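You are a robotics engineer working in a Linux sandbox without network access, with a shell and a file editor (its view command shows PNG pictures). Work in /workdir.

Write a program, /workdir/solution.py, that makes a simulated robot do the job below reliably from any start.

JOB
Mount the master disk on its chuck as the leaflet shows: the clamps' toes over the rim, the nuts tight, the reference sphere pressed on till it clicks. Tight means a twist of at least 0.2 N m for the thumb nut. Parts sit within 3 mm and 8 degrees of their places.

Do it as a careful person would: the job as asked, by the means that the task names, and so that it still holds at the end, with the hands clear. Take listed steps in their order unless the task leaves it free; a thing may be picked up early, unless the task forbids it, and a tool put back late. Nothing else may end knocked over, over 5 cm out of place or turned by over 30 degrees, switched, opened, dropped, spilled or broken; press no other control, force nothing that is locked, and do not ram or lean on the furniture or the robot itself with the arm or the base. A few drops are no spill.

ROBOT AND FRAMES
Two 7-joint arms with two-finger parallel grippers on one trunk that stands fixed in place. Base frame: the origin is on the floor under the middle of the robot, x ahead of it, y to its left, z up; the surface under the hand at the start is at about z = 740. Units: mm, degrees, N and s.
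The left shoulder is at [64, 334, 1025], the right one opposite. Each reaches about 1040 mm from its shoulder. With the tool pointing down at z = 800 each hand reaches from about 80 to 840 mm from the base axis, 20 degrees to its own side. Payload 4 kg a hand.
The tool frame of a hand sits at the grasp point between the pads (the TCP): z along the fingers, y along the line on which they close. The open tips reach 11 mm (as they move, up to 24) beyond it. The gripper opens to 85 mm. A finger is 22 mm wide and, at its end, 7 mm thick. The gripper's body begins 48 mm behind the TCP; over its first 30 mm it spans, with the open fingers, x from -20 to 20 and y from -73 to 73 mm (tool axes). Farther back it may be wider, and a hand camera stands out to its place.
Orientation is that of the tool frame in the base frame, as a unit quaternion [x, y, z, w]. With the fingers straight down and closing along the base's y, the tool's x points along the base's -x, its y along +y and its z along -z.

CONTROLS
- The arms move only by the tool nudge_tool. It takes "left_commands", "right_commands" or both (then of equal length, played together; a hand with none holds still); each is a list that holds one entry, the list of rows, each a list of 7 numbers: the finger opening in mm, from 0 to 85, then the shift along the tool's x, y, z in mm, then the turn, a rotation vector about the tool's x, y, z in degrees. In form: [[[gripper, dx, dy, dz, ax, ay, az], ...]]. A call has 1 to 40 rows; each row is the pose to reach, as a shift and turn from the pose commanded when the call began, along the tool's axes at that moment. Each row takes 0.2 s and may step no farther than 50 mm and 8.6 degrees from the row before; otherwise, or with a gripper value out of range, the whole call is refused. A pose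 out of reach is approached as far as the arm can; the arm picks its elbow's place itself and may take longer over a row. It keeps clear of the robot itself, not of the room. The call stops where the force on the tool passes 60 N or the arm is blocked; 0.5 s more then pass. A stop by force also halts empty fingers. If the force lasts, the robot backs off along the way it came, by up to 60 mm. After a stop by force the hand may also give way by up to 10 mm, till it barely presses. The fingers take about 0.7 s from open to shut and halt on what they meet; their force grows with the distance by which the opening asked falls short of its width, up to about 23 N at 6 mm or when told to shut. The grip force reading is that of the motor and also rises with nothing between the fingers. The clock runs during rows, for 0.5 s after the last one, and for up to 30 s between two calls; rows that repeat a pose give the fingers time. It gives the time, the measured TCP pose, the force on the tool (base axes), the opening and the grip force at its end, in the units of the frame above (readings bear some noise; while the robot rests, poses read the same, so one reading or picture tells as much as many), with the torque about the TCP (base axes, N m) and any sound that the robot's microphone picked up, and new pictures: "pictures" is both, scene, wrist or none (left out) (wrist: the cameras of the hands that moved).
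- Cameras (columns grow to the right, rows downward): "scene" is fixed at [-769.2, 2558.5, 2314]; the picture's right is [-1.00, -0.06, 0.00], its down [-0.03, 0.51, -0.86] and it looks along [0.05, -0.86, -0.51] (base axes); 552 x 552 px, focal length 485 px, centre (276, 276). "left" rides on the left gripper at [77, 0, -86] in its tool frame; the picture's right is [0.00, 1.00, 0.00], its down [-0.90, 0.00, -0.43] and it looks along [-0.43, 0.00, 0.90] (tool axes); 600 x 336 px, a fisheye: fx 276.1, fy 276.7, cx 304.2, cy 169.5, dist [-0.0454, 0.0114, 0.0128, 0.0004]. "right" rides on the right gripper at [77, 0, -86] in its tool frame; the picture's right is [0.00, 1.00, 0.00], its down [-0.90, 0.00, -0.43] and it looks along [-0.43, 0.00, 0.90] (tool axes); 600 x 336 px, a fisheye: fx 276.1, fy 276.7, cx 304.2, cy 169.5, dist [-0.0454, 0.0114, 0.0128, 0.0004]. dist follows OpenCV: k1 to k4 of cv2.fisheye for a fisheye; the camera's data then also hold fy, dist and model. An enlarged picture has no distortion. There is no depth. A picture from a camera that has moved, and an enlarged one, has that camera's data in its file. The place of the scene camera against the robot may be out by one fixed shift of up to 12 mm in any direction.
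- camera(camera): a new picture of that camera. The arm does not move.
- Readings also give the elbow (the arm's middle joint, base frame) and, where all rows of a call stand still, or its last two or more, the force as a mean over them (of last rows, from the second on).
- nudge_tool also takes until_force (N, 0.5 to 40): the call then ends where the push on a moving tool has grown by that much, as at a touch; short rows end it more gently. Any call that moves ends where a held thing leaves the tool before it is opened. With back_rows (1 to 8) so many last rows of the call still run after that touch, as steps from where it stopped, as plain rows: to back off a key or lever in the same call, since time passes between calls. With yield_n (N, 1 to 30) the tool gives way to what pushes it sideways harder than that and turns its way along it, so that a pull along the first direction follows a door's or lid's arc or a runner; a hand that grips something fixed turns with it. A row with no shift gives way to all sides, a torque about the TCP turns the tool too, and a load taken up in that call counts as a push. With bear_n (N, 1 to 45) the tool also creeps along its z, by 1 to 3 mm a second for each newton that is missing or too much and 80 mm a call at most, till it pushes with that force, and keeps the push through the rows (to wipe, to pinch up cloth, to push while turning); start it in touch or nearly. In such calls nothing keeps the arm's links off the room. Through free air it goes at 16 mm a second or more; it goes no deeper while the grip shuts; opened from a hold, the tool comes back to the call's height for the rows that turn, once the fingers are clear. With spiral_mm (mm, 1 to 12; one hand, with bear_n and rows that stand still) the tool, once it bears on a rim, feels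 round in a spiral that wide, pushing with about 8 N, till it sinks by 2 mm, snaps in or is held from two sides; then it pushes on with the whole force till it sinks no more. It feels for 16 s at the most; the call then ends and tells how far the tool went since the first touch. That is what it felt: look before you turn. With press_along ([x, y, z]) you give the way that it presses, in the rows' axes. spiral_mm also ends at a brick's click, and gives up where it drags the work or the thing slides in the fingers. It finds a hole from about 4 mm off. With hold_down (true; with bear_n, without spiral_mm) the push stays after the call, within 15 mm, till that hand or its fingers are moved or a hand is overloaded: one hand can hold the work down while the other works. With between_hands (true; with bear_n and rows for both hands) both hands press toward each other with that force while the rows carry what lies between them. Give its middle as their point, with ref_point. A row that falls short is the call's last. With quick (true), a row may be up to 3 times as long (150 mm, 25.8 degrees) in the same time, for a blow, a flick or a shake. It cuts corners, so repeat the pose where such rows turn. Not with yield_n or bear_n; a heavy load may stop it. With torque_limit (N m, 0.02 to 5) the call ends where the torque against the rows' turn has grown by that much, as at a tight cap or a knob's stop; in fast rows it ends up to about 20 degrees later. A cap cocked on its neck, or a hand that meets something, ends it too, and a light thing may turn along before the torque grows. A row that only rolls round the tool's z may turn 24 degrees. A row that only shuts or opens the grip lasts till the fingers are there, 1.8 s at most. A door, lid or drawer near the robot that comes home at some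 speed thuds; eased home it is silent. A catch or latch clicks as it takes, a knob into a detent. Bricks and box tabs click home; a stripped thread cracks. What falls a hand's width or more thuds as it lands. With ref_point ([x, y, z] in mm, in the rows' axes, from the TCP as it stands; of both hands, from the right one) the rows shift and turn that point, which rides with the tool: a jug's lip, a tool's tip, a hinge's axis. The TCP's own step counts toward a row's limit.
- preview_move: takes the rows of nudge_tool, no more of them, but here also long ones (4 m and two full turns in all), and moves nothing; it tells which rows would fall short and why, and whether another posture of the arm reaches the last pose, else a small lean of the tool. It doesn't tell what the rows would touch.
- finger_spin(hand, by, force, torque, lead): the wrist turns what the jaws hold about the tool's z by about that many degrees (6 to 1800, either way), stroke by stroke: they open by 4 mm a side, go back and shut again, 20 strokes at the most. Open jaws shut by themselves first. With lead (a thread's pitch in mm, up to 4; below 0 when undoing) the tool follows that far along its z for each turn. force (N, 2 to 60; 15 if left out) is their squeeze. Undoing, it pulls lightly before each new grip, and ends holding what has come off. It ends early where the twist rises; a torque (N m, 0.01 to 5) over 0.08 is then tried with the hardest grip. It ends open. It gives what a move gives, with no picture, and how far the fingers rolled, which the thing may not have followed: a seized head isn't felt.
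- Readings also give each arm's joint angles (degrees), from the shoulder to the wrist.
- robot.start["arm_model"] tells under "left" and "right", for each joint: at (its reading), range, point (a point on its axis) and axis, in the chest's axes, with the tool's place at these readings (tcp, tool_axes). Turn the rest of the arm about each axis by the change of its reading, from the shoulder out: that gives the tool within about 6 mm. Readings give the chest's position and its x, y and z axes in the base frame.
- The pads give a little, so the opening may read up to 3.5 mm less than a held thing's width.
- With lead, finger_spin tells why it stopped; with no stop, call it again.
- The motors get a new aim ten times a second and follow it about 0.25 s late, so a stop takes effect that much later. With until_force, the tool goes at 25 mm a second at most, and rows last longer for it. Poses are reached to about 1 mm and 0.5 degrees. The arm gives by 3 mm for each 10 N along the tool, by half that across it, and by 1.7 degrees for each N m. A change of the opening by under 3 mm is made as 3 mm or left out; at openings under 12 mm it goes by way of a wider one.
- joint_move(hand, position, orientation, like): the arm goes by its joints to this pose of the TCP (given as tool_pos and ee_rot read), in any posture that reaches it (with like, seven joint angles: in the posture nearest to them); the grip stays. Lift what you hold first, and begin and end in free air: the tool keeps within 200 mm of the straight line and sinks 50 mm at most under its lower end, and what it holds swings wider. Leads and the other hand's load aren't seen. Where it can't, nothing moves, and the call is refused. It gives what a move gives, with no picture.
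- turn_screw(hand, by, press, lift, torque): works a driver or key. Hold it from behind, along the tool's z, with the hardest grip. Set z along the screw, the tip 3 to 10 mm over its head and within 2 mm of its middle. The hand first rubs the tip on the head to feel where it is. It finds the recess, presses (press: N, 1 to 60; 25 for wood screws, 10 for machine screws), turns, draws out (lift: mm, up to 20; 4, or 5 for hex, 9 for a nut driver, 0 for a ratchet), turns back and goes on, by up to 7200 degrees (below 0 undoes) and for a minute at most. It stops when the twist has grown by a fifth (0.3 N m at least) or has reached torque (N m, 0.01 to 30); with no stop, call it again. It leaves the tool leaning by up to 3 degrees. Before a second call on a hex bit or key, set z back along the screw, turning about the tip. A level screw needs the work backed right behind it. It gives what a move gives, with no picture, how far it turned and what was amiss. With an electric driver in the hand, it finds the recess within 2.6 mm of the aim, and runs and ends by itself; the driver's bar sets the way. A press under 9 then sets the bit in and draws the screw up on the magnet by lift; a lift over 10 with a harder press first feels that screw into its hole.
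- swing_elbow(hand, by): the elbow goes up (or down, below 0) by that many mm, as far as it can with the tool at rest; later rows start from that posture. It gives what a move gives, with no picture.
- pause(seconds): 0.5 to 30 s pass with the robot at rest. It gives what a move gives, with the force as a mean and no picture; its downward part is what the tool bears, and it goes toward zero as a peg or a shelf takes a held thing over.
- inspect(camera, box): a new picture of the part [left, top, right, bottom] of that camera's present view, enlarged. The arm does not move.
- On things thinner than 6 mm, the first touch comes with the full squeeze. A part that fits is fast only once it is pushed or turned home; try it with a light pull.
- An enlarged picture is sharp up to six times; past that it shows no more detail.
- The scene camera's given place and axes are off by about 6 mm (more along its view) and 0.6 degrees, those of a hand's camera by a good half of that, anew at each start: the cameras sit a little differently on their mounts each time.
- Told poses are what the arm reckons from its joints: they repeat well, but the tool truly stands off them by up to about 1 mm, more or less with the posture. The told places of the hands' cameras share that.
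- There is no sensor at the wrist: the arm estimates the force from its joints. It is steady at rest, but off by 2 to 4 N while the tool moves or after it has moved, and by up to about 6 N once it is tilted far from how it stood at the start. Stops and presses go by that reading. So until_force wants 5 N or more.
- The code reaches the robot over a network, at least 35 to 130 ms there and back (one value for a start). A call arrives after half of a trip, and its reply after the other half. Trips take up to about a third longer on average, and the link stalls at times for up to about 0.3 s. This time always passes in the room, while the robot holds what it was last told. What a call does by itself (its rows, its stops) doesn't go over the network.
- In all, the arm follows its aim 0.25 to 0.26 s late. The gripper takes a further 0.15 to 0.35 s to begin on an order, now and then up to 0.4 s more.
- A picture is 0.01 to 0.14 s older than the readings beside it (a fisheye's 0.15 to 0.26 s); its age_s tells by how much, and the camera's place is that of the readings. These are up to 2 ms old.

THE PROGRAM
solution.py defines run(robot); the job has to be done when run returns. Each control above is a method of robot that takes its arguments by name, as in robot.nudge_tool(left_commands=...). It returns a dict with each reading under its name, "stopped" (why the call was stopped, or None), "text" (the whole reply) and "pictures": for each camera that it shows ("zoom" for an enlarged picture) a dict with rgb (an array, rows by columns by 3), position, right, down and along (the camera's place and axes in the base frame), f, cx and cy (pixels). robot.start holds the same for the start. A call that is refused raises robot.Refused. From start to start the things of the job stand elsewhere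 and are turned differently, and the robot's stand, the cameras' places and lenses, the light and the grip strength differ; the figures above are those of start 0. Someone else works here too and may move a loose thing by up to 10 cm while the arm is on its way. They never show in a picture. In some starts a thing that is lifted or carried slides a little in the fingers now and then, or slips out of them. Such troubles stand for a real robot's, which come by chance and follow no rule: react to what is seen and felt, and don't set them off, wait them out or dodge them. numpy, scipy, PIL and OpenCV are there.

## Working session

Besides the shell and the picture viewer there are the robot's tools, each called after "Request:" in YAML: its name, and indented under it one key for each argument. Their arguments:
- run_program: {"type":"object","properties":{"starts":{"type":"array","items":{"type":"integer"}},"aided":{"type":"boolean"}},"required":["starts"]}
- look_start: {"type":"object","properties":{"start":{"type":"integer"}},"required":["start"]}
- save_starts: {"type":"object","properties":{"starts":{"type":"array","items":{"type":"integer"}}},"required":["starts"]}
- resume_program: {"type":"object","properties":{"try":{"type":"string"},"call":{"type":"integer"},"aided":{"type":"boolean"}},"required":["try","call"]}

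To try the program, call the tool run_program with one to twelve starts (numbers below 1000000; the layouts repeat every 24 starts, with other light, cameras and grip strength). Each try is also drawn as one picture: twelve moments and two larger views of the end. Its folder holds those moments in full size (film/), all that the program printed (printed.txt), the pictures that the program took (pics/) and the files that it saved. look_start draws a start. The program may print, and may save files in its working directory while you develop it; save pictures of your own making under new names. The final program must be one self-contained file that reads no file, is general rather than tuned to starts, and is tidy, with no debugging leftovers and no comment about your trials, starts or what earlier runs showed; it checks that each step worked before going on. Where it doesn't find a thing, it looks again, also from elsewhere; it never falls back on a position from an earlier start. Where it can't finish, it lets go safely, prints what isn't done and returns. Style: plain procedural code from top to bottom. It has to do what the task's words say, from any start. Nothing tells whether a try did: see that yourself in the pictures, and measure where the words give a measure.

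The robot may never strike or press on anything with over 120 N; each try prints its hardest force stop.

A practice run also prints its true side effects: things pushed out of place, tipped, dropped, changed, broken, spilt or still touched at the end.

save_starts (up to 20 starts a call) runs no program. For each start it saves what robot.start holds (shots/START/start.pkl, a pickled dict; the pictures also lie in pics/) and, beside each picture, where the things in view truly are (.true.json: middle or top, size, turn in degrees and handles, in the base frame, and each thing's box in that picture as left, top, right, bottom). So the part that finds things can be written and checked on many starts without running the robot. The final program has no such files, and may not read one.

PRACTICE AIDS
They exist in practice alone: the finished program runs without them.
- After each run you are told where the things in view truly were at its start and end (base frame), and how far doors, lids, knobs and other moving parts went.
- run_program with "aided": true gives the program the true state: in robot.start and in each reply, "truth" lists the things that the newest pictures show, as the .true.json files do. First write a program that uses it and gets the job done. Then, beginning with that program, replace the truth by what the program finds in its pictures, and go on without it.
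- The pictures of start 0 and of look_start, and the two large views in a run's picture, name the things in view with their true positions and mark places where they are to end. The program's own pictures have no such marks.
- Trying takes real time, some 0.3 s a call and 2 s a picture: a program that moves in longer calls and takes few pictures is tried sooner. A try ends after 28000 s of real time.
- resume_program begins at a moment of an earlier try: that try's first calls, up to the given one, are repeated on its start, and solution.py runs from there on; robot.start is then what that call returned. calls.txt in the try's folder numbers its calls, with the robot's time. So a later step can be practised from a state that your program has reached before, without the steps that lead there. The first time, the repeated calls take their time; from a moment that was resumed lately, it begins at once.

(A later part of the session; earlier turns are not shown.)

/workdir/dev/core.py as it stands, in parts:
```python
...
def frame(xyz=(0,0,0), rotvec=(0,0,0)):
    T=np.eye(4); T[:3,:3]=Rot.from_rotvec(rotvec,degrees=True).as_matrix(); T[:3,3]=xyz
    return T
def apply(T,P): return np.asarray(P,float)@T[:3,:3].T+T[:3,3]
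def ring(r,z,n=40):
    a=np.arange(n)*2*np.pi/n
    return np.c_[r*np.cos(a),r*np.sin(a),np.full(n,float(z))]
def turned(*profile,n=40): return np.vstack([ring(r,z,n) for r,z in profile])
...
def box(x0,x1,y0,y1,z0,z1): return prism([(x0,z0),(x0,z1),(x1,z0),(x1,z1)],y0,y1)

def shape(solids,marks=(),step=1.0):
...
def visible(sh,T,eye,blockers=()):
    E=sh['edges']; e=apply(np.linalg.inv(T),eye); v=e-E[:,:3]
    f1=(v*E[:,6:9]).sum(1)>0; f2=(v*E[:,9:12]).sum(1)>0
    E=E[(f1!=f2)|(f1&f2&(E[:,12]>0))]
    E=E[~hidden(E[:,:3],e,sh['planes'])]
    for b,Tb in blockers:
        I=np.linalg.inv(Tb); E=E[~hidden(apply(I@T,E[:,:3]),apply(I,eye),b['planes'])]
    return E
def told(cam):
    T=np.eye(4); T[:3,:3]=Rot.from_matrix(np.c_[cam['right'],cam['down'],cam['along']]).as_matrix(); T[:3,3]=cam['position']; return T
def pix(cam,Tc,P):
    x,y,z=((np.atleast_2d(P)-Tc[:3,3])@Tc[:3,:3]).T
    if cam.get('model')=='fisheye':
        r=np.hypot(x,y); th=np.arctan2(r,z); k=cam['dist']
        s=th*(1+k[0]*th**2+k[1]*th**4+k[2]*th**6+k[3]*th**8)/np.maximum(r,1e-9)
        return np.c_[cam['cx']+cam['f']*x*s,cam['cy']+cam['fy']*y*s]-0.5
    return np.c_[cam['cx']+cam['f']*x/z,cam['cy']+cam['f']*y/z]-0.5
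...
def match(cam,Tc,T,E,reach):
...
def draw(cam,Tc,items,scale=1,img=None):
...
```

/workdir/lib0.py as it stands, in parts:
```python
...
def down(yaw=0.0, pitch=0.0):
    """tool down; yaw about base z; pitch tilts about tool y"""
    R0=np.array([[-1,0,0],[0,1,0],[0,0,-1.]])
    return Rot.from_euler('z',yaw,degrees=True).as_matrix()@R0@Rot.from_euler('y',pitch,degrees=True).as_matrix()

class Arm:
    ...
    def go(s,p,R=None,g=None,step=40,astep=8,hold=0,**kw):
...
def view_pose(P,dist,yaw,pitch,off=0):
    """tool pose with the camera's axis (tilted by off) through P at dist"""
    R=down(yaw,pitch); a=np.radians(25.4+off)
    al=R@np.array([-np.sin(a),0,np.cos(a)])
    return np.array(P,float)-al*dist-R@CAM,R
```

```bash
cd /workdir; cat $(ls -d runs/*| tail -1)/printed.txt | cut -c1-900
```

```text
(array([ 77. ,  -0.8, -85.2]), array([ 9.000e+01, -7.000e-02, -2.535e+01]), array([ 356. , -537.9, 1176.1]), [433.0, -537.1, 1090.9])
A [ 76.7  -0.5 -84.9] [ 9.001e+01 -7.000e-02 -2.543e+01] [ 523.3 -400.6 1035.1] [600.0, -400.1, 950.2] [6.2, 37.2, 25.0, 74.1, -15.6, 72.0, -160.8]
   [599.8, -400.2, 950.0] [0.0, 1.0, 0.0, 0.0]
B [ 76.6  -0.5 -84.9] [ 9.001e+01 -7.000e-02 -2.538e+01] [ 523.2 -400.7 1034.9] [599.8, -400.2, 950.0] ['stopped', 'text', 'taken', 'pictures']
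   [599.8, -400.2, 950.0] [0.0, 1.0, 0.0, 0.0]
A [ 77.38  -0.14 -85.01] [ 89.92   0.12 -25.41] [ 599.4 -477.8 1034.7] [599.6, -400.3, 949.8] [-6.0, 36.0, 2.9, 73.6, -1.9, 70.3, -81.1]
   [599.7, -400.3, 949.9] [-0.706, 0.708, 0.0, 0.001]
B [ 7.728e+01 -4.000e-02 -8.501e+01] [ 89.94   0.1  -25.41] [ 599.4 -477.7 1034.8] [599.7, -400.3, 949.9] ['stopped', 'text', 'taken', 'pictures']
   [599.6, -400.3, 949.9] [-0.706, 0.708, 0.0, 0.001]
A [ 76.8    0.71 -85.  ] [ 9.005e+01  9.000e-02 -2.562e+01] [ 677.3 -400.  1034.5] [600.5, -399.6, 949.5] [-17.9, 37.9, -19.4, 72.8, 12.4, 71.4, -1.4]
   [600.5, -399.8, 949.8] [1.0, 0.001, 0.0, 0.0]
B [ 76.8    0.45 -85.1 ] [ 89.99   0.09 -25.58] [ 677.3 -400.1 1034.9] [600.5, -399.8, 949.8] ['stopped', 'text', 'taken', 'pictures']
   [600.5, -399.8, 949.7] [1.0, 0.001, 0.0, 0.0]
A [ 76.8    0.55 -84.9 ] [ 89.99   0.11 -25.6 ] [ 676.4 -400.5  986. ] [599.6, -400.1, 901.1] [-17.7, 40.4, -18.4, 77.5, 13.2, 64.1, -2.2]
   [599.6, -400.1, 901.2] [1.0, 0.001, 0.0, 0.0]
B [ 76.8    0.55 -84.9 ] [ 89.99   0.1  -25.59] [ 676.4 -400.5  986.1] [599.6, -400.1, 901.2] ['stopped', 'text', 'taken', 'pictures']
   [599.6, -400.1, 901.2] [1.0, 0.001, 0.0, 0.0]
A [ 76.44   0.49 -84.85] [ 89.92   0.09 -25.61] [ 776.7 -402.2  985. ] [700.1, -401.1, 900.3] [-12.2, 54.4, -16.2, 48.5, 13.4, 78.6, -0.4]
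   [699.9, -400.9, 899.9] [1.0, -0.003, -0.001, 0.0]
B [ 76.44   0.74 -84.85] [ 90.     0.09 -25.64] [ 776.5 -402.1  984.6] [699.9, -400.9, 899.9] ['stopped', 'text', 'taken', 'pictures']
   [699.9, -401.0, 899.9] [1.0, -0.003, -0.001, 0.0]
A [ 77.13  -0.54 -84.95] [ 9.009e+01 -8.000e-02 -2.533e+01] [ 423.1 -501.7  984.5] [500.4, -500.7, 899.7] [-3.8, 31.8, 26.8, 94.9, -16.4, 57.2, -143.7]
   [500.5, -500.5, 899.4] [-0.003, 1.0, 0.0, 0.0]
B [ 77.31  -0.64 -84.9 ] [ 9.004e+01 -9.000e-02 -2.539e+01] [ 423.2 -501.6  984.3] [500.5, -500.5, 899.4] ['stopped', 'text', 'taken', 'pictures']
   [500.5, -500.5, 899.5] [-0.003, 1.0, 0.0, 0.0]
{'stopped': None, 'text': 'right hand would fall short: row 1 (row 1: joint 6, 7 at its end (1 is at the shoulder); short by 1.0 mm and 21.0 degrees; another posture of the arm reaches the last pose)', 'right hand would fall short': 'row 1 (row 1: joint 6, 7 at its end (1 is at the shoulder); short by 1.0 mm and 21.0 degrees; another posture of the arm reaches the last pose)', 'pictures': {}}
{'stopped': None, 'text': 'right hand would fall short: row 2 (row 2: joint 4 at its end (1 is at the shoulder); short by 347.0 mm and 58.0 degrees; no clear posture reaches the last pose from here)', 'right hand would fall short': 'row 2 (row 2: joint 4 at its end (1 is at the shoulder); short by 347.0 mm and 58.0 degrees; no clear posture reaches the last pose from here)', 'pictures': {}}
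```

```bash
cd /workdir; cat > ex1.py <<'E'
import pickle
def run(robot):
    a=Arm(robot)
    log=[]
    th=robot.start['truth']
    things=th if isinstance(th,list) else th
    C=[np.array(t['centre']) for t in things if t['name']=='chuck plate'][0]; C[2]=750
    def snap(box,tag):
        o=robot.pause(seconds=0.5)
        z=robot.inspect(camera='right',box=box)
        log.append(dict(tag=tag,pos=o['right_tool_pos'],quat=o['right_ee_rot'],gap=o['right_finger_gap'],cam=z['pictures']['zoom'],C=C,truth=z.get('truth')))
    a.go([330,-700,950],down(0))
    for g,h in ((85,150),(60,115),(40,85),(22,60)):
        o=a.go(a.p,g=g,hold=5)
        snap([304-h,max(0,336-2*h) if h>85 else 240-h,304+h,336 if h>85 else 240+h],'finger')
    for yaw,dist in ((0,240),(90,240),(180,240),(270,240),(180,300),(0,300)):
        p,R=view_pose(C,dist,yaw,0,-15)
        a.go(p,R,g=85,hold=2)
        snap([304-135,0,304+135,240],'plate')
    pickle.dump(log,open('log.pkl','wb'))
E
cat lib0.py ex1.py > solution.py
```

```text
(no output)
```

Request:
run_program:
  starts: [1,3,5]
  aided: true

```text
start 1: the program ran to its end; ended at 44 s after 31 calls; force stops 0; side effects: none; picture: runs/009_start1/film.png
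truly, at the start (base frame, mm): chuck plate middle [598.0, -443.0, 765.0], turned -87.0 degrees; disk rest middle [485.0, -199.0, 752.0], turned -75.0 degrees; disk rest middle [417.0, -294.0, 752.0], turned 115.0 degrees; disk rest middle [405.0, -217.0, 752.0], turned -95.0 degrees; master disk middle [584.0, -227.0, 765.0], turned 85.0 degrees; toe clamp middle [455.0, -629.0, 753.0], turned -32.0 degrees; toe clamp middle [390.0, -389.0, 753.0], turned -106.0 degrees; toe clamp middle [600.0, -587.0, 753.0], turned -127.0 degrees; thumb nut middle [356.0, -559.0, 747.0], turned 107.0 degrees; thumb nut middle [660.0, -668.0, 747.0], turned -15.0 degrees; thumb nut middle [737.0, -653.0, 747.0], turned 74.0 degrees; reference sphere middle [433.0, -463.0, 750.0], turned -63.0 degrees; gold flat middle [548.0, -15.0, 768.0], turned -90.0 degrees; slotted holder middle [500.0, -100.0, 757.0], turned -90.0 degrees; blue lens middle [586.0, -15.0, 768.0], turned -90.0 degrees; slotted holder middle [570.0, -100.0, 757.0], turned -90.0 degrees
truly, at the end (base frame, mm): chuck plate middle [598.0, -443.0, 765.0], turned -87.0 degrees; disk rest middle [485.0, -199.0, 752.0], turned -75.0 degrees; disk rest middle [417.0, -294.0, 752.0], turned 115.0 degrees; disk rest middle [405.0, -217.0, 752.0], turned -95.0 degrees; master disk middle [584.0, -227.0, 765.0], turned 85.0 degrees; toe clamp middle [455.0, -629.0, 753.0], turned -32.0 degrees; toe clamp middle [390.0, -389.0, 753.0], turned -106.0 degrees; toe clamp middle [600.0, -587.0, 753.0], turned -127.0 degrees; thumb nut middle [356.0, -559.0, 747.0], turned 107.0 degrees; thumb nut middle [660.0, -668.0, 747.0], turned -15.0 degrees; thumb nut middle [737.0, -653.0, 747.0], turned 74.0 degrees; reference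 sphere middle [433.0, -463.0, 750.0], turned -63.0 degrees; leaflet middle [869.0, -450.0, 873.0], turned -90.0 degrees; gold flat middle [548.0, -15.0, 768.0], turned -90.0 degrees; slotted holder middle [500.0, -100.0, 757.0], turned -90.0 degrees; blue lens middle [586.0, -15.0, 768.0], turned -90.0 degrees

start 3: the program ran to its end; ended at 44 s after 31 calls; force stops 0; side effects: none; picture: runs/009_start3/film.png
truly, at the start (base frame, mm): chuck plate middle [601.0, -420.0, 765.0], turned -83.0 degrees; disk rest middle [406.0, -212.0, 752.0], turned 179.0 degrees; disk rest middle [328.0, -304.0, 752.0], turned 79.0 degrees; disk rest middle [445.0, -403.0, 752.0], turned -102.0 degrees; master disk middle [526.0, -218.0, 765.0], turned -89.0 degrees; toe clamp middle [421.0, -570.0, 753.0], turned -53.0 degrees; toe clamp middle [743.0, -418.0, 753.0], turned 104.0 degrees; toe clamp middle [625.0, -645.0, 753.0], turned 8.0 degrees; thumb nut middle [420.0, -467.0, 747.0], turned -52.0 degrees; thumb nut middle [657.0, -598.0, 747.0], turned -36.0 degrees; thumb nut middle [557.0, -609.0, 747.0], turned -138.0 degrees; reference sphere middle [361.0, -537.0, 750.0], turned -47.0 degrees; slotted holder middle [500.0, -100.0, 757.0], turned -90.0 degrees; gold flat middle [548.0, -15.0, 768.0], turned -90.0 degrees; blue lens middle [586.0, -15.0, 768.0], turned -90.0 degrees; slotted holder middle [570.0, -100.0, 757.0], turned -90.0 degrees
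truly, at the end (base frame, mm): chuck plate middle [601.0, -420.0, 765.0], turned -83.0 degrees; disk rest middle [406.0, -212.0, 752.0], turned 179.0 degrees; disk rest middle [328.0, -304.0, 752.0], turned 79.0 degrees; disk rest middle [445.0, -403.0, 752.0], turned -102.0 degrees; master disk middle [526.0, -218.0, 765.0], turned -89.0 degrees; toe clamp middle [421.0, -570.0, 753.0], turned -53.0 degrees; toe clamp middle [743.0, -418.0, 753.0], turned 104.0 degrees; toe clamp middle [625.0, -645.0, 753.0], turned 8.0 degrees; thumb nut middle [420.0, -467.0, 747.0], turned -52.0 degrees; thumb nut middle [657.0, -598.0, 747.0], turned -36.0 degrees; thumb nut middle [557.0, -609.0, 747.0], turned -138.0 degrees; reference sphere middle [361.0, -537.0, 750.0], turned -47.0 degrees; leaflet middle [869.0, -450.0, 873.0], turned -90.0 degrees; disk pad middle [543.0, -239.0, 744.0], turned 95.0 degrees; slotted holder middle [500.0, -100.0, 757.0], turned -90.0 degrees; gold flat middle [548.0, -15.0, 768.0], turned -90.0 degrees

start 5: the program ran to its end; ended at 46 s after 31 calls; force stops 0; side effects: none; picture: runs/009_start5/film.png
truly, at the start (base frame, mm): chuck plate middle [617.0, -385.0, 765.0], turned -82.0 degrees; disk rest middle [429.0, -220.0, 752.0], turned -73.0 degrees; disk rest middle [407.0, -296.0, 752.0], turned -47.0 degrees; disk rest middle [416.0, -125.0, 752.0], turned 132.0 degrees; master disk middle [556.0, -187.0, 765.0], turned 88.0 degrees; toe clamp middle [592.0, -572.0, 753.0], turned 161.0 degrees; toe clamp middle [811.0, -653.0, 753.0], turned -101.0 degrees; toe clamp middle [530.0, -571.0, 753.0], turned -73.0 degrees; thumb nut middle [406.0, -549.0, 747.0], turned -66.0 degrees; thumb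 nut middle [709.0, -575.0, 747.0], turned 1.0 degrees; thumb nut middle [459.0, -453.0, 747.0], turned -124.0 degrees; reference sphere middle [527.0, -638.0, 750.0], turned -117.0 degrees; slotted holder middle [500.0, -50.0, 757.0], turned -90.0 degrees; gold flat middle [548.0, 35.0, 768.0], turned -90.0 degrees; slotted holder middle [570.0, -50.0, 757.0], turned -90.0 degrees; blue lens middle [586.0, 35.0, 768.0], turned -90.0 degrees
truly, at the end (base frame, mm): chuck plate middle [617.0, -385.0, 765.0], turned -82.0 degrees; disk rest middle [429.0, -220.0, 752.0], turned -73.0 degrees; disk rest middle [407.0, -296.0, 752.0], turned -47.0 degrees; disk rest middle [416.0, -125.0, 752.0], turned 132.0 degrees; master disk middle [556.0, -187.0, 765.0], turned 88.0 degrees; toe clamp middle [592.0, -572.0, 753.0], turned 161.0 degrees; toe clamp middle [811.0, -653.0, 753.0], turned -101.0 degrees; toe clamp middle [530.0, -571.0, 753.0], turned -73.0 degrees; thumb nut middle [406.0, -549.0, 747.0], turned -66.0 degrees; thumb nut middle [709.0, -575.0, 747.0], turned 1.0 degrees; thumb nut middle [459.0, -453.0, 747.0], turned -124.0 degrees; reference sphere middle [527.0, -638.0, 750.0], turned -117.0 degrees; leaflet middle [861.0, -275.0, 873.0], turned -91.0 degrees; slotted holder middle [500.0, -50.0, 757.0], turned -90.0 degrees; gold flat middle [548.0, 35.0, 768.0], turned -90.0 degrees; slotted holder middle [570.0, -50.0, 757.0], turned -90.0 degrees
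```

```bash
cd /workdir/dev; cat > m2.py <<'E'
from core import *
import pickle
from PIL import Image
X0=np.eye(4); X0[:3,:3]=Rot.from_euler('ZYX',[90,0,-25.47],degrees=True).as_matrix(); X0[:3,3]=[77,0,-85]
ims=[]
for s in (1,5):
    log=pickle.load(open(f'../runs/009_start{s}/log.pkl','rb'))
    row=[]
    for l in log[:4]:
        g=l['gap']; 
        if g>50 and g<70: continue
        tip=24.3-13.3*(g/85)**2
        f=shape([box(-11,11,g/2,g/2+7.5,tip-37.5,tip),box(-11,11,-g/2-7.5,-g/2,tip-37.5,tip)])
        c=dict(l['cam']); c['rgb']=(255*(c['rgb']/255.)**0.6).astype(np.uint8)
        row.append(draw(c,X0,[(f,np.eye(4),())]))
    ims.append(np.hstack(row))
Image.fromarray(np.vstack(ims)).save('../pics/m0.png')
E
python3 m2.py
```

```text
(no output)
```

View /workdir/pics/m0.png

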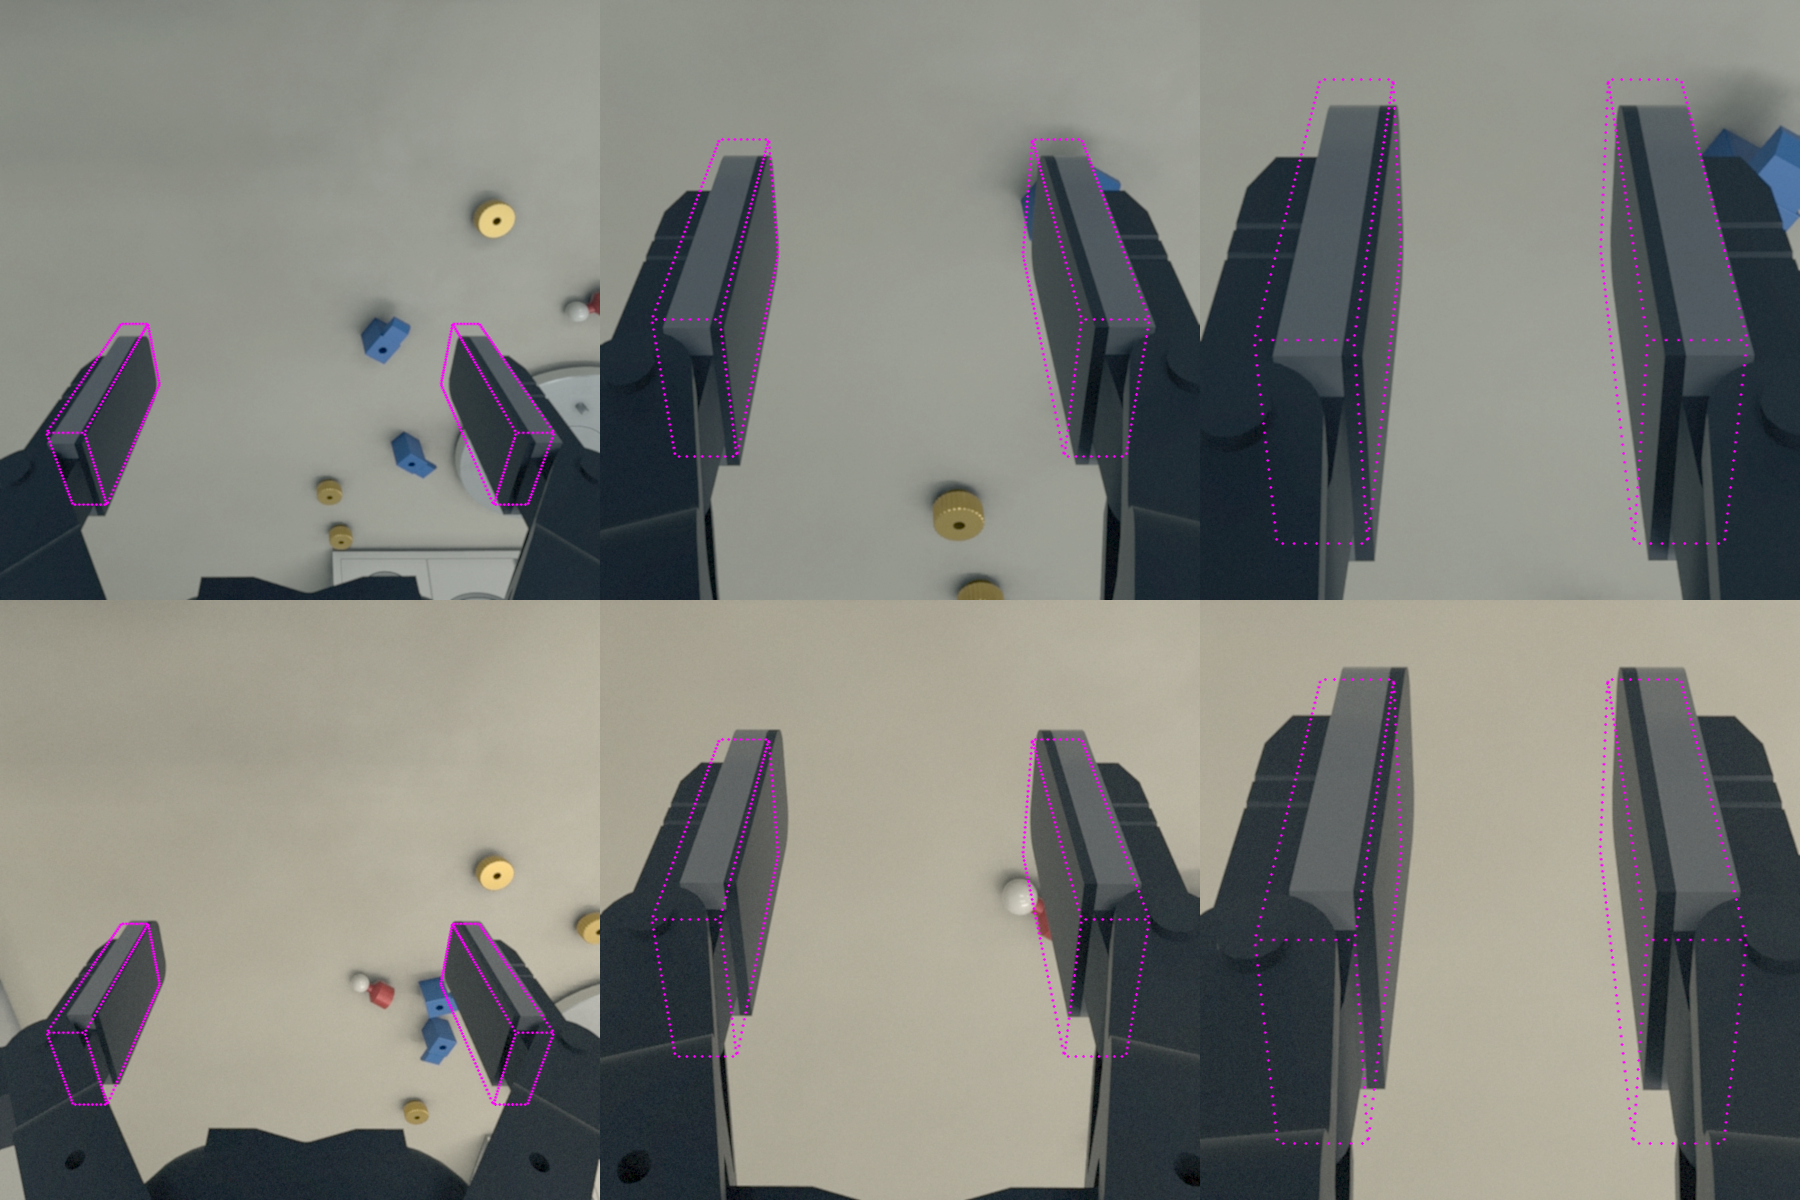

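```bash
cd /workdir/dev; cat > m3.py <<'E'
from core import *
import pickle,sys
from PIL import Image
np.set_printoptions(precision=2,suppress=True,linewidth=150)
def pose(l):
    T=np.eye(4);T[:3,:3]=Rot.from_quat(l['quat']).as_matrix();T[:3,3]=l['pos'];return T
def dT(x): return frame(x[:3],x[3:6])
def rz(a): return frame(rotvec=(0,0,a))
def plate(r1=20,r2=40,w=.25,PR=65.5,SR=82):
    S=[turned((100,0),(100,9),(99,10),n=96)]
    for k in range(3):
        S.append(apply(rz(120*k+60)@frame((PR,0,0)),turned((4,10),(4,18.5),(2.8,20),n=20)))
        S.append(apply(rz(120*k)@frame((SR,0,0)),turned((3,10),(3,49),(2,50),n=20)))
    return shape(S,[ring(r1+w,10,60),ring(r1-w,10,60)[::-1],ring(r2+w,10,90),ring(r2-w,10,90)[::-1]],step=1.5)
def bundle(views,poses,x,sig,reaches,verbose=False):
    """views: (cam, shape); poses(x)-> list of (Tc,T)"""
    x0=x.copy()
    for reach in reaches:
        M=[match(c,Tc,T,visible(sh,T,Tc[:3,3]),reach) for (c,sh),(Tc,T) in zip(views,poses(x))]
        def res(x): return [((pix(c,Tc,apply(T,E[:,:3]))-u)*n).sum(1) for (c,sh),(Tc,T),(E,u,n,w) in zip(views,poses(x),M)]
        for it in range(3):
            r=np.concatenate(res(x)); w=np.concatenate([m[3] for m in M])/(1+(r/(0.25*reach))**2)**2
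            J=np.array([(np.concatenate(res(x+1e-3*e))-r)/1e-3 for e in np.eye(len(x))]).T
            w=w/(0.5*reach)**2
            x=x-np.linalg.solve(J.T@(J*w[:,None])+np.diag(1/sig**2),J.T@(w*r)+(x-x0)/sig**2)
    return x,M,res(x)
if __name__=='__main__':
  out={}
  for s,yaw in ((1,-87),(3,-83),(5,-82)):
    log=pickle.load(open(f'../runs/009_start{s}/log.pkl','rb'))
    L=log[4:]; C=L[0]['C']
    Xs=[np.linalg.inv(pose(l))@told(l['cam']) for l in L]
    X0=frame(np.mean([X[:3,3] for X in Xs],0),Rot.from_matrix([X[:3,:3] for X in Xs]).mean().as_rotvec(degrees=True))
    print('told mount',X0[:3,3],Rot.from_matrix(X0[:3,:3]).as_euler('ZYX',degrees=True),L[0]['cam']['f'])
    sh=plate()
    for mode in ('tool','cam'):
        base=[pose(l) if mode=='tool' else told(l['cam'])@np.linalg.inv(X0) for l in L]
        def poses(x):
            X=dT(x[:6])@X0; T=frame([C[0]+x[6],C[1]+x[7],740+x[8]],(0,0,yaw+90+x[9]))
            return [(b@dT(x[10+6*i:16+6*i])@X,T) for i,b in enumerate(base)]
        sig=np.array([3]*3+[.5]*3+[3,3,.3,5]+([.3]*3+[.1]*3)*len(L))
        x,M,R=bundle([(l['cam'],sh) for l in L],poses,np.zeros(len(sig)),sig,[14,10,6,4,2,2,1.5])
        print(mode,x[:10]); print(x[10:].reshape(-1,6))
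    Tc,T=poses(x)[0]
    E,u,n,w=[np.concatenate([m[k] for m in M]) for k in range(4)]; r=np.concatenate(R); rad=np.hypot(E[:,0],E[:,1])
    for a,b in ((19,20),(20,21),(39,40),(40,41),(98.5,99.5),(99.5,101)):
        k=(rad>a)&(rad<b); print(a,b,k.sum(),np.median(r[k]).round(2),np.median(abs(r[k])).round(2),w[k].mean().round(2))
    out[s]=(dT(x[:6])@X0,poses(x))
  pickle.dump(out,open('cal.pkl','wb'))
  Image.fromarray(draw(L[0]['cam'],Tc,[(sh,T,())],2)).save('../pics/m0.png')
E
time python3 m3.py
```

```text
told mount [ 76.77  -0.01 -85.16] [ 89.95  -0.01 -25.46] 466.5
tool [ 0.72 -1.22  8.96 -0.38 -0.19 -0.06  0.02 -0.9   0.09  0.34]
[[-0.19  0.03  0.26  0.02 -0.1  -0.06]
 [-0.13 -0.08 -0.16  0.01 -0.06 -0.06]
 [ 0.01  0.1   0.06  0.    0.01  0.02]
 [-0.11 -0.12 -0.11  0.04  0.07 -0.01]
 [ 0.13  0.   -0.07  0.    0.    0.02]
 [ 0.3   0.06  0.1  -0.09  0.07  0.08]]
cam [ 0.56 -1.27  8.89 -0.41 -0.13 -0.03  0.25 -1.12  0.09  0.31]
[[-0.23 -0.14 -0.09 -0.02 -0.01 -0.02]
 [-0.13 -0.01  0.08  0.   -0.02 -0.01]
 [-0.08  0.11  0.03  0.01 -0.02 -0.01]
 [ 0.01  0.01 -0.09  0.04  0.01 -0.02]
 [ 0.14 -0.05  0.12  0.02 -0.01 -0.01]
 [ 0.3   0.07  0.04 -0.07  0.05  0.07]]
19 20 360 0.77 0.77 1.0
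20 21 360 0.98 0.98 1.0
39 40 1080 0.68 0.68 0.92
40 41 1080 1.11 1.11 0.94
98.5 99.5 2260 0.05 0.93 0.87
99.5 101 2263 -0.0 0.16 0.96
told mount [ 75.64  -0.12 -82.52] [ 90.     0.   -25.49] 466.5
tool [ 5.79  0.26 -5.57 -0.01 -0.66  0.2   0.63  0.17 -0.06 -0.57]
[[ 0.16 -0.07  0.41 -0.03 -0.06  0.01]
 [-0.24  0.16  0.02  0.02  0.07 -0.02]
 [ 0.03 -0.02  0.39  0.03 -0.11 -0.05]
 [-0.01  0.27 -0.18 -0.04 -0.01  0.02]
 [ 0.06 -0.08 -0.4  -0.05  0.09  0.03]
 [ 0.05 -0.26 -0.3   0.08 -0.    0.02]]
cam [ 6.33  0.03 -5.37 -0.09 -0.84  0.15  1.33  0.67 -0.06 -0.54]
[[ 0.25 -0.03  0.52 -0.02 -0.01 -0.02]
 [-0.13  0.12  0.23 -0.04 -0.08 -0.01]
 [-0.05 -0.11  0.06  0.03 -0.1   0.01]
 [-0.15  0.26 -0.41 -0.04  0.07  0.05]
 [ 0.14 -0.09 -0.14  0.01  0.05  0.  ]
 [-0.   -0.15 -0.32  0.06  0.04 -0.02]]
19 20 360 0.67 0.67 1.0
20 21 360 0.66 0.66 1.0
39 40 1080 0.68 0.68 0.92
40 41 1080 0.66 0.66 0.94
98.5 99.5 2261 -0.01 0.21 0.99
99.5 101 2263 0.01 0.73 0.97
told mount [ 76.95  -0.01 -85.01] [ 90.04   0.03 -25.48] 466.5
tool [ 0.17 -1.32  1.24  0.33 -0.49 -0.05 -0.19  0.33  0.01  0.46]
[[ 0.01  0.01  0.3  -0.01 -0.08 -0.07]
 [-0.17  0.04 -0.02  0.01  0.01  0.03]
 [-0.1   0.03  0.05  0.03 -0.01  0.05]
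 [-0.02 -0.16 -0.14  0.06  0.   -0.02]
 [ 0.29  0.1   0.01 -0.06  0.07 -0.  ]
 [-0.01 -0.03 -0.19 -0.02 -0.02  0.01]]
cam [ 0.18 -1.32  1.23  0.33 -0.5  -0.05  0.43  0.44  0.01  0.46]
[[-0.06 -0.07  0.29  0.04 -0.11 -0.05]
 [-0.1  -0.07  0.05  0.04  0.04  0.01]
 [-0.11  0.03  0.05 -0.    0.01  0.03]
 [ 0.    0.02 -0.21 -0.01  0.02  0.02]
 [ 0.12  0.04 -0.13 -0.02  0.01  0.  ]
 [ 0.15  0.03 -0.03 -0.04  0.02 -0.01]]
19 20 360 0.74 0.74 1.0
20 21 360 0.96 0.96 1.0
39 40 1080 0.64 0.64 0.92
40 41 1080 1.08 1.08 0.94
98.5 99.5 2264 0.03 0.86 0.92
99.5 101 2261 0.0 0.19 0.99
real	0m42.089s
user	0m54.429s
sys	0m0.839s
```

View /workdir/pics/m0.png

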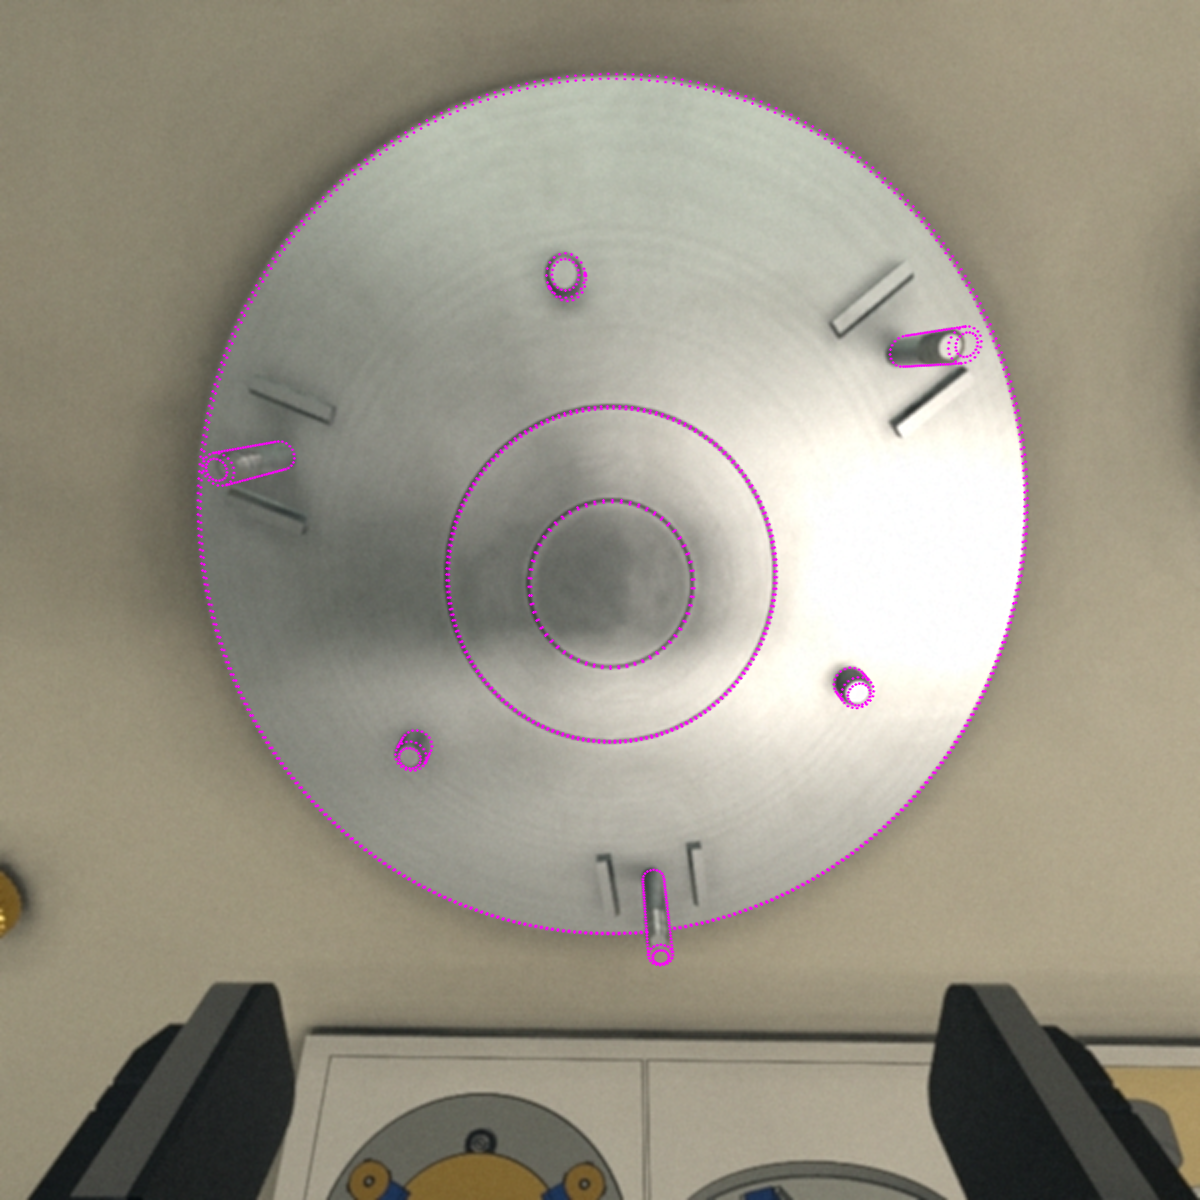

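```bash
cd /workdir/dev; export OMP_NUM_THREADS=1; cat > m4.py <<'E'
from m3 import *
log=pickle.load(open('../runs/007_start0/log.pkl','rb'))
cams=[l[3] for l in log]
X0=np.eye(4); X0[:3,:3]=Rot.from_euler('ZYX',[90,0,-25.48],degrees=True).as_matrix(); X0[:3,3]=[76.8,0,-85]
def plate2(r1=20,r2=40,w=.3,PR=65.5,SR=82):
    S=[]
    for k in range(3):
        S.append(apply(rz(120*k+60)@frame((PR,0,0)),turned((4,10),(4,18.5),(2.8,20),n=20)))
        S.append(apply(rz(120*k)@frame((SR,0,0)),turned((3,10),(3,49),(2,50),n=20)))
    return shape(S,[ring(r1+w,10,60),ring(r1-w,10,60)[::-1],ring(r2+w,10,90),ring(r2-w,10,90)[::-1]],step=1.)
L=cams[:10]; base=[told(c)@np.linalg.inv(X0) for c in L]; sh=plate2()
def poses(x):
    X=dT(x[:6])@X0; T=frame([731+x[6],-366+x[7],740+x[8]],(0,0,186+x[9]))
    return [(b@dT(x[10+6*i:16+6*i])@X,T) for i,b in enumerate(base)]
sig=np.array([3]*3+[.5]*3+[3,3,3,5]+([.3]*3+[.1]*3)*len(L))
x,M,R=bundle([(c,sh) for c in L],poses,np.zeros(len(sig)),sig,[30,20,14,10,6,4,2,2,1.5])
print(x[:10]); print(x[10:].reshape(-1,6))
P=poses(x); pickle.dump((np.linalg.inv(X0)@dT(x[:6])@X0,P),open('cal0.pkl','wb'))
full=plate()
ims=[draw(L[i],P[i][0],[(full,P[i][1],())]) for i in (0,1,6,7,8,9)]
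Image.fromarray(np.vstack([np.hstack(ims[:3]),np.hstack(ims[3:])])).save('../pics/m0.png')
E
time python3 m4.py
```

```text
[-0.65  1.03  4.71  0.04 -0.55 -0.09 -0.02 -1.21  3.11 -0.1 ]
[[-0.24 -0.12 -0.47  0.04 -0.05 -0.  ]
 [-0.    0.03  0.23 -0.   -0.11  0.01]
 [-0.11  0.03 -0.29  0.    0.04 -0.05]
 [-0.18 -0.2  -0.16 -0.01 -0.04  0.03]
 [ 0.06 -0.01 -0.51  0.02  0.04 -0.08]
 [ 0.02 -0.04  0.14  0.03 -0.1   0.02]
 [ 0.14 -0.05  0.5   0.01  0.09  0.03]
 [ 0.22  0.21  0.34 -0.07  0.03  0.05]
 [ 0.06  0.06 -0.   -0.04  0.01  0.  ]
 [ 0.02  0.09  0.28 -0.    0.06 -0.02]]
real	0m14.658s
user	0m12.446s
sys	0m0.529s
```

View /workdir/pics/m0.png

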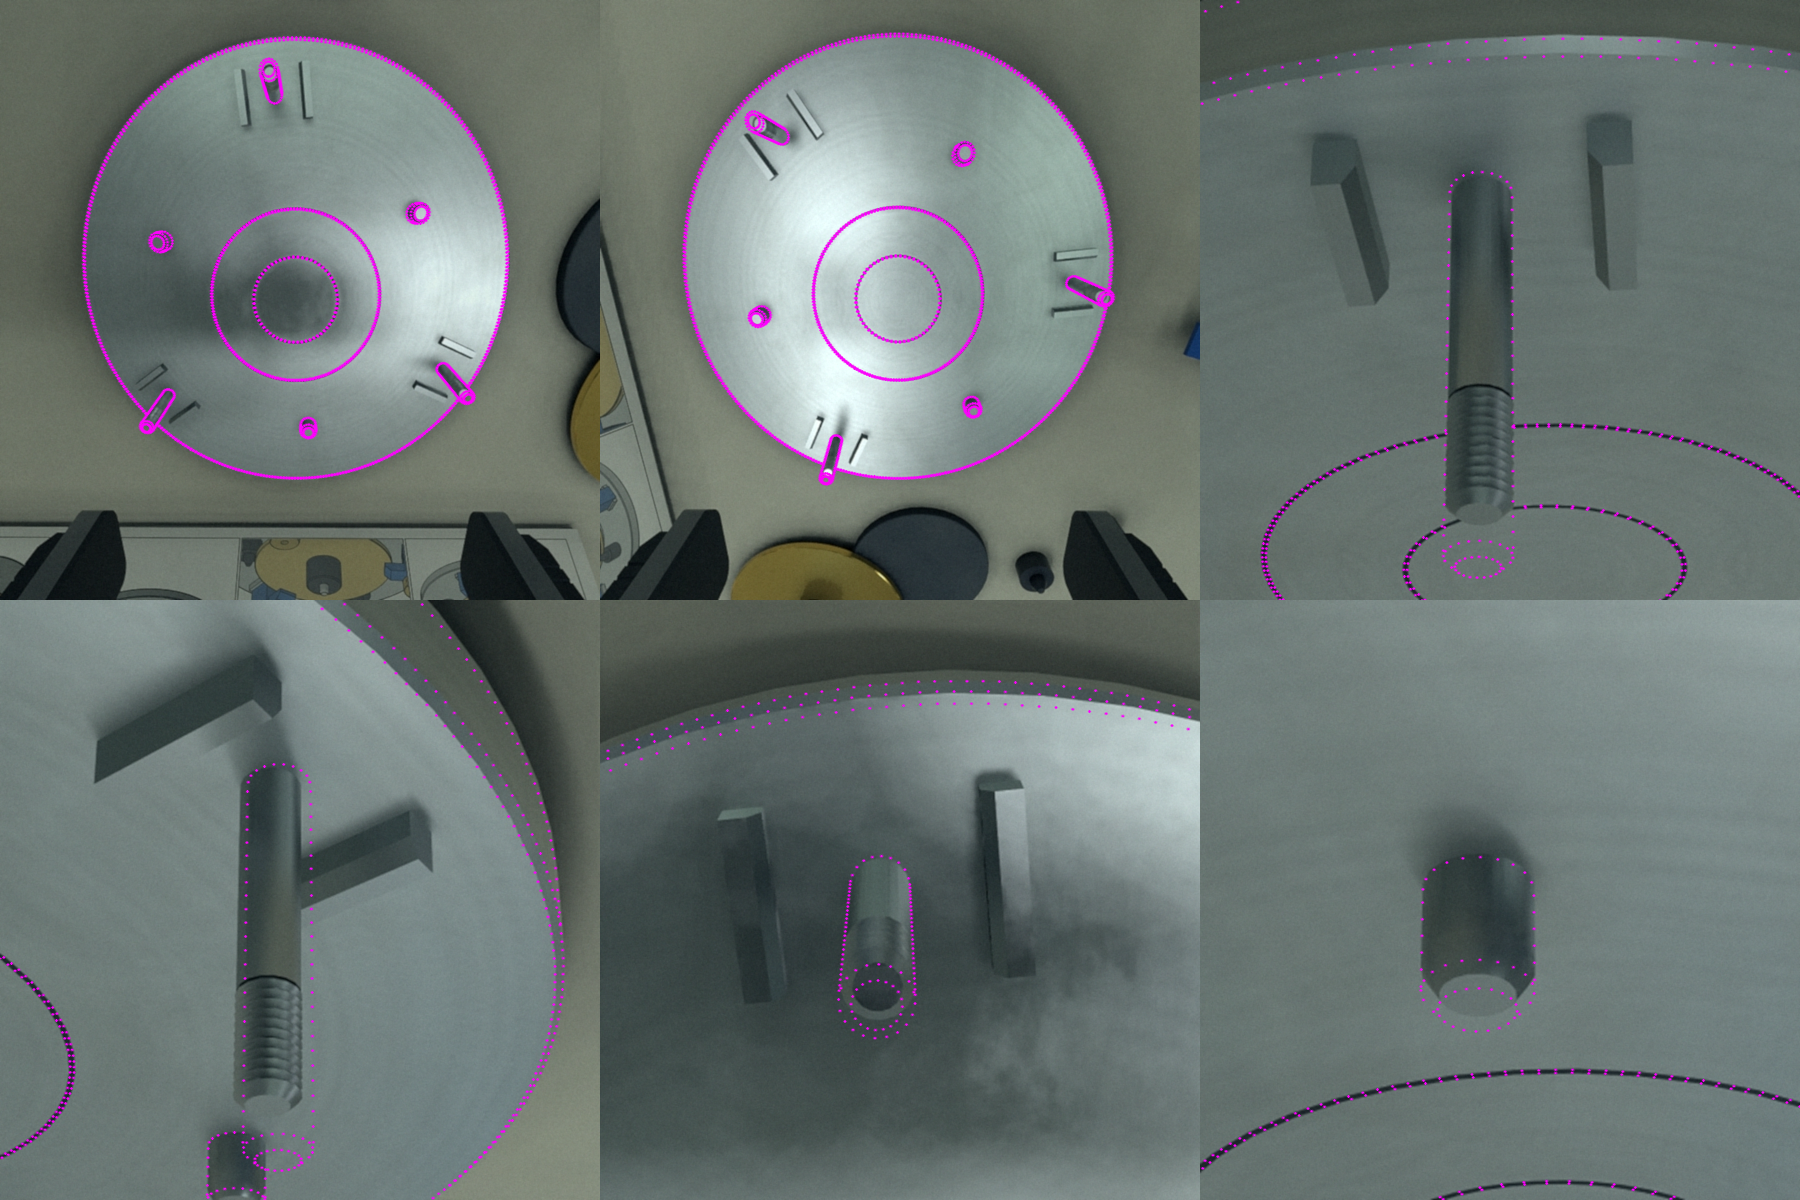

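```bash
cd /workdir/dev; export OMP_NUM_THREADS=1; cat > pf.py <<'E'
from core import *
import pickle,sys
from PIL import Image
np.set_printoptions(precision=2,suppress=True,linewidth=150)
def dT(x): return frame(x[:3],x[3:6])
def rz(a): return frame(rotvec=(0,0,a))
def pshape(solids,marks=(),step=1.0):
    rows=[];planes=[];V=np.vstack([*solids,*marks]);o=0
    def add(i,j,n1,n2,sharp,signed):
        a,b=V[i],V[j]; L=np.linalg.norm(b-a); n=max(1,round(L/step))
        for t in (np.arange(n)+.5)/n: rows.append([*(a+t*(b-a)),*((b-a)/L),*n1,*n2,sharp,signed,min(1,L/n/step),i,j,t])
    for P in solids:
        h=ConvexHull(P); planes.append(np.unique(h.equations.round(5),axis=0)); N=h.equations[:,:3]
        for i,(tri,nb) in enumerate(zip(h.simplices,h.neighbors)):
            for k,j in enumerate(nb):
                if j>i and N[i]@N[j]<0.99999:
                    a,b=np.delete(tri,k); add(o+a,o+b,N[i],N[j],N[i]@N[j]<0.9,0)
        o+=len(P)
    for P in marks:
        for k in range(len(P)): add(o+k,o+(k+1)%len(P),(0,0,1),(0,0,1),1,1)
        o+=len(P)
    return dict(edges=np.array(rows),planes=planes)
def pfit(cams,build,p0,poses,x0,sig,reaches,step=1.0,psig=1.0,keep=None):
    """build(p dict, view index)->(solids,marks)"""
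    names=list(p0); n=len(names); y0=np.r_[[p0[k] for k in names],x0]; y=y0.copy(); S=np.r_[np.full(n,psig),sig]
    for reach in reaches:
        M=[]
        for i,(c,(Tc,T)) in enumerate(zip(cams,poses(y[n:]))):
            E=visible(pshape(*build(dict(zip(names,y)),i),step=step),T,Tc[:3,3])
            if keep: E=E[keep(E)]
            M.append(match(c,Tc,T,E,reach))
        def res(y):
            out=[]
            for i,(c,(Tc,T),(E,u,nn,w)) in enumerate(zip(cams,poses(y[n:]),M)):
                so,ma=build(dict(zip(names,y)),i); V=np.vstack([*so,*ma]); t=E[:,17:18]
                P=V[E[:,15].astype(int)]*(1-t)+V[E[:,16].astype(int)]*t
                out.append(((pix(c,Tc,apply(T,P))-u)*nn).sum(1))
            return np.concatenate(out)
        r=res(y); J=np.array([(res(y+1e-3*e)-r)/1e-3 for e in np.eye(len(y))]).T; d=np.zeros(len(y))
        for it in range(5):
            rr=r+J@d; w=np.concatenate([m[3] for m in M])/(1+(rr/(0.3*reach))**2)**2/(0.5*reach)**2
            d-=np.linalg.solve(J.T@(J*w[:,None])+np.diag(1/S**2),J.T@(w*rr)+(y+d-y0)/S**2)
        y=y+d
    p=dict(zip(names,y[:n])); print({k:round(float(v),2) for k,v in p.items()},'med res',np.median(abs(res(y))).round(2))
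    return p,y[n:]
def show(cams,build,p,P,idx,cols=3,out='../pics/m0.png',gamma=1):
    ims=[]
    for i in idx:
        c=dict(cams[i]); c['rgb']=(255*(c['rgb']/255.)**gamma).astype(np.uint8)
        ims.append(draw(c,P[i][0],[(pshape(*build(p,i)),P[i][1],())]))
    while len(ims)%cols: ims.append(ims[0]*0)
    Image.fromarray(np.vstack([np.hstack(ims[k:k+cols]) for k in range(0,len(ims),cols)])).save(out)
E
cat > m5.py <<'E'
from pf import *
log=pickle.load(open('../runs/007_start0/log.pkl','rb'))
cams=[l[3] for l in log]
X0=np.eye(4); X0[:3,:3]=Rot.from_euler('ZYX',[90,0,-25.48],degrees=True).as_matrix(); X0[:3,3]=[76.8,0,-85]
def build(p,i):
    S=[turned((100,-p['th']),(100,-p['ch']),(100-p['ch'],0),n=96)]
    for k in range(3):
        S.append(apply(rz(120*k+60)@frame((p['PR'],0,0)),turned((p['pr'],0),(p['pr'],p['ph']-p['pc']),(p['pt'],p['ph']),n=20)))
        S.append(apply(rz(120*k)@frame((p['SR'],0,0)),turned((p['sr'],0),(p['sr'],p['sh']-1),(p['st'],p['sh']),n=20)))
        for s in (1,-1):
            S.append(apply(rz(120*k),np.array([(x,s*y,z) for x in (p['x0'],p['x1']) for y,z in ((p['yi'],0),(p['yi'],p['z1']),(p['ym'],p['z2']),(p['yo'],p['z2']),(p['yo'],0))])))
    w=p['w']
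    return S,[ring(p['r1']+w,0,60),ring(p['r1']-w,0,60)[::-1],ring(p['r2']+w,0,90),ring(p['r2']-w,0,90)[::-1]]
p0=dict(th=13,ch=1,PR=65.3,pr=4,ph=9,pc=1.5,pt=2.7,SR=81.5,sr=3,sh=36,st=2,x0=72,x1=92,yi=11,ym=12.5,yo=15,z1=3,z2=5,w=.3,r1=20,r2=40)
L=cams[:10]; base=[told(c)@np.linalg.inv(X0) for c in L]
def poses(x):
    X=dT(x[:6])@X0; T=frame([731+x[6],-366+x[7],753+x[8]],(0,0,186+x[9]))
    return [(b@dT(x[10+6*i:16+6*i])@X,T) for i,b in enumerate(base)]
sig=np.array([3]*3+[.5]*3+[3,3,3,5]+([.4]*3+[.1]*3)*len(L))
x0=np.zeros(len(sig)); x0[:10]=[-0.65,1.03,4.71,0.04,-0.55,-0.09,-0.02,-1.21,0.1,-0.1]
p,x=pfit(L,build,p0,poses,x0,sig,[12,10,8,6,4,3,2,2,1.5])
print(x[:10]); print(x[10:].reshape(-1,6))
P=poses(x); pickle.dump((np.linalg.inv(X0)@dT(x[:6])@X0,P),open('cal0.pkl','wb'))
show(L,build,p,P,(6,7,8,9),2)
E
time python3 m5.py
```

```text
{'th': 13.43, 'ch': 0.0, 'PR': 66.13, 'pr': 3.95, 'ph': 9.28, 'pc': 1.22, 'pt': 2.7, 'SR': 81.84, 'sr': 2.95, 'sh': 34.6, 'st': 1.96, 'x0': 73.45, 'x1': 91.67, 'yi': 11.51, 'ym': 11.86, 'yo': 11.86, 'z1': 3.0, 'z2': 4.84, 'w': 0.61, 'r1': 20.17, 'r2': 40.34} med res 0.12
[-1.22  1.22  2.63  0.14 -0.36 -0.13  0.26 -0.98  1.7  -0.05]
[[-0.16 -0.24 -0.28 -0.13 -0.1  -0.01]
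 [-0.13 -0.17 -0.34  0.09 -0.05 -0.02]
 [ 0.07  0.12 -0.04  0.1   0.16 -0.01]
 [-0.18 -0.14  0.   -0.16  0.15 -0.03]
 [ 0.06  0.05 -0.15  0.11  0.17 -0.03]
 [-0.09 -0.36 -0.31  0.07 -0.07 -0.02]
 [ 0.04 -0.13  0.22  0.02 -0.06  0.21]
 [ 0.07  0.78  0.48 -0.14 -0.17 -0.19]
 [ 0.2   0.23  0.75  0.03  0.    0.03]
 [ 0.11 -0.13 -0.38  0.03 -0.02  0.06]]
real	1m12.899s
user	1m8.570s
sys	0m0.829s
```

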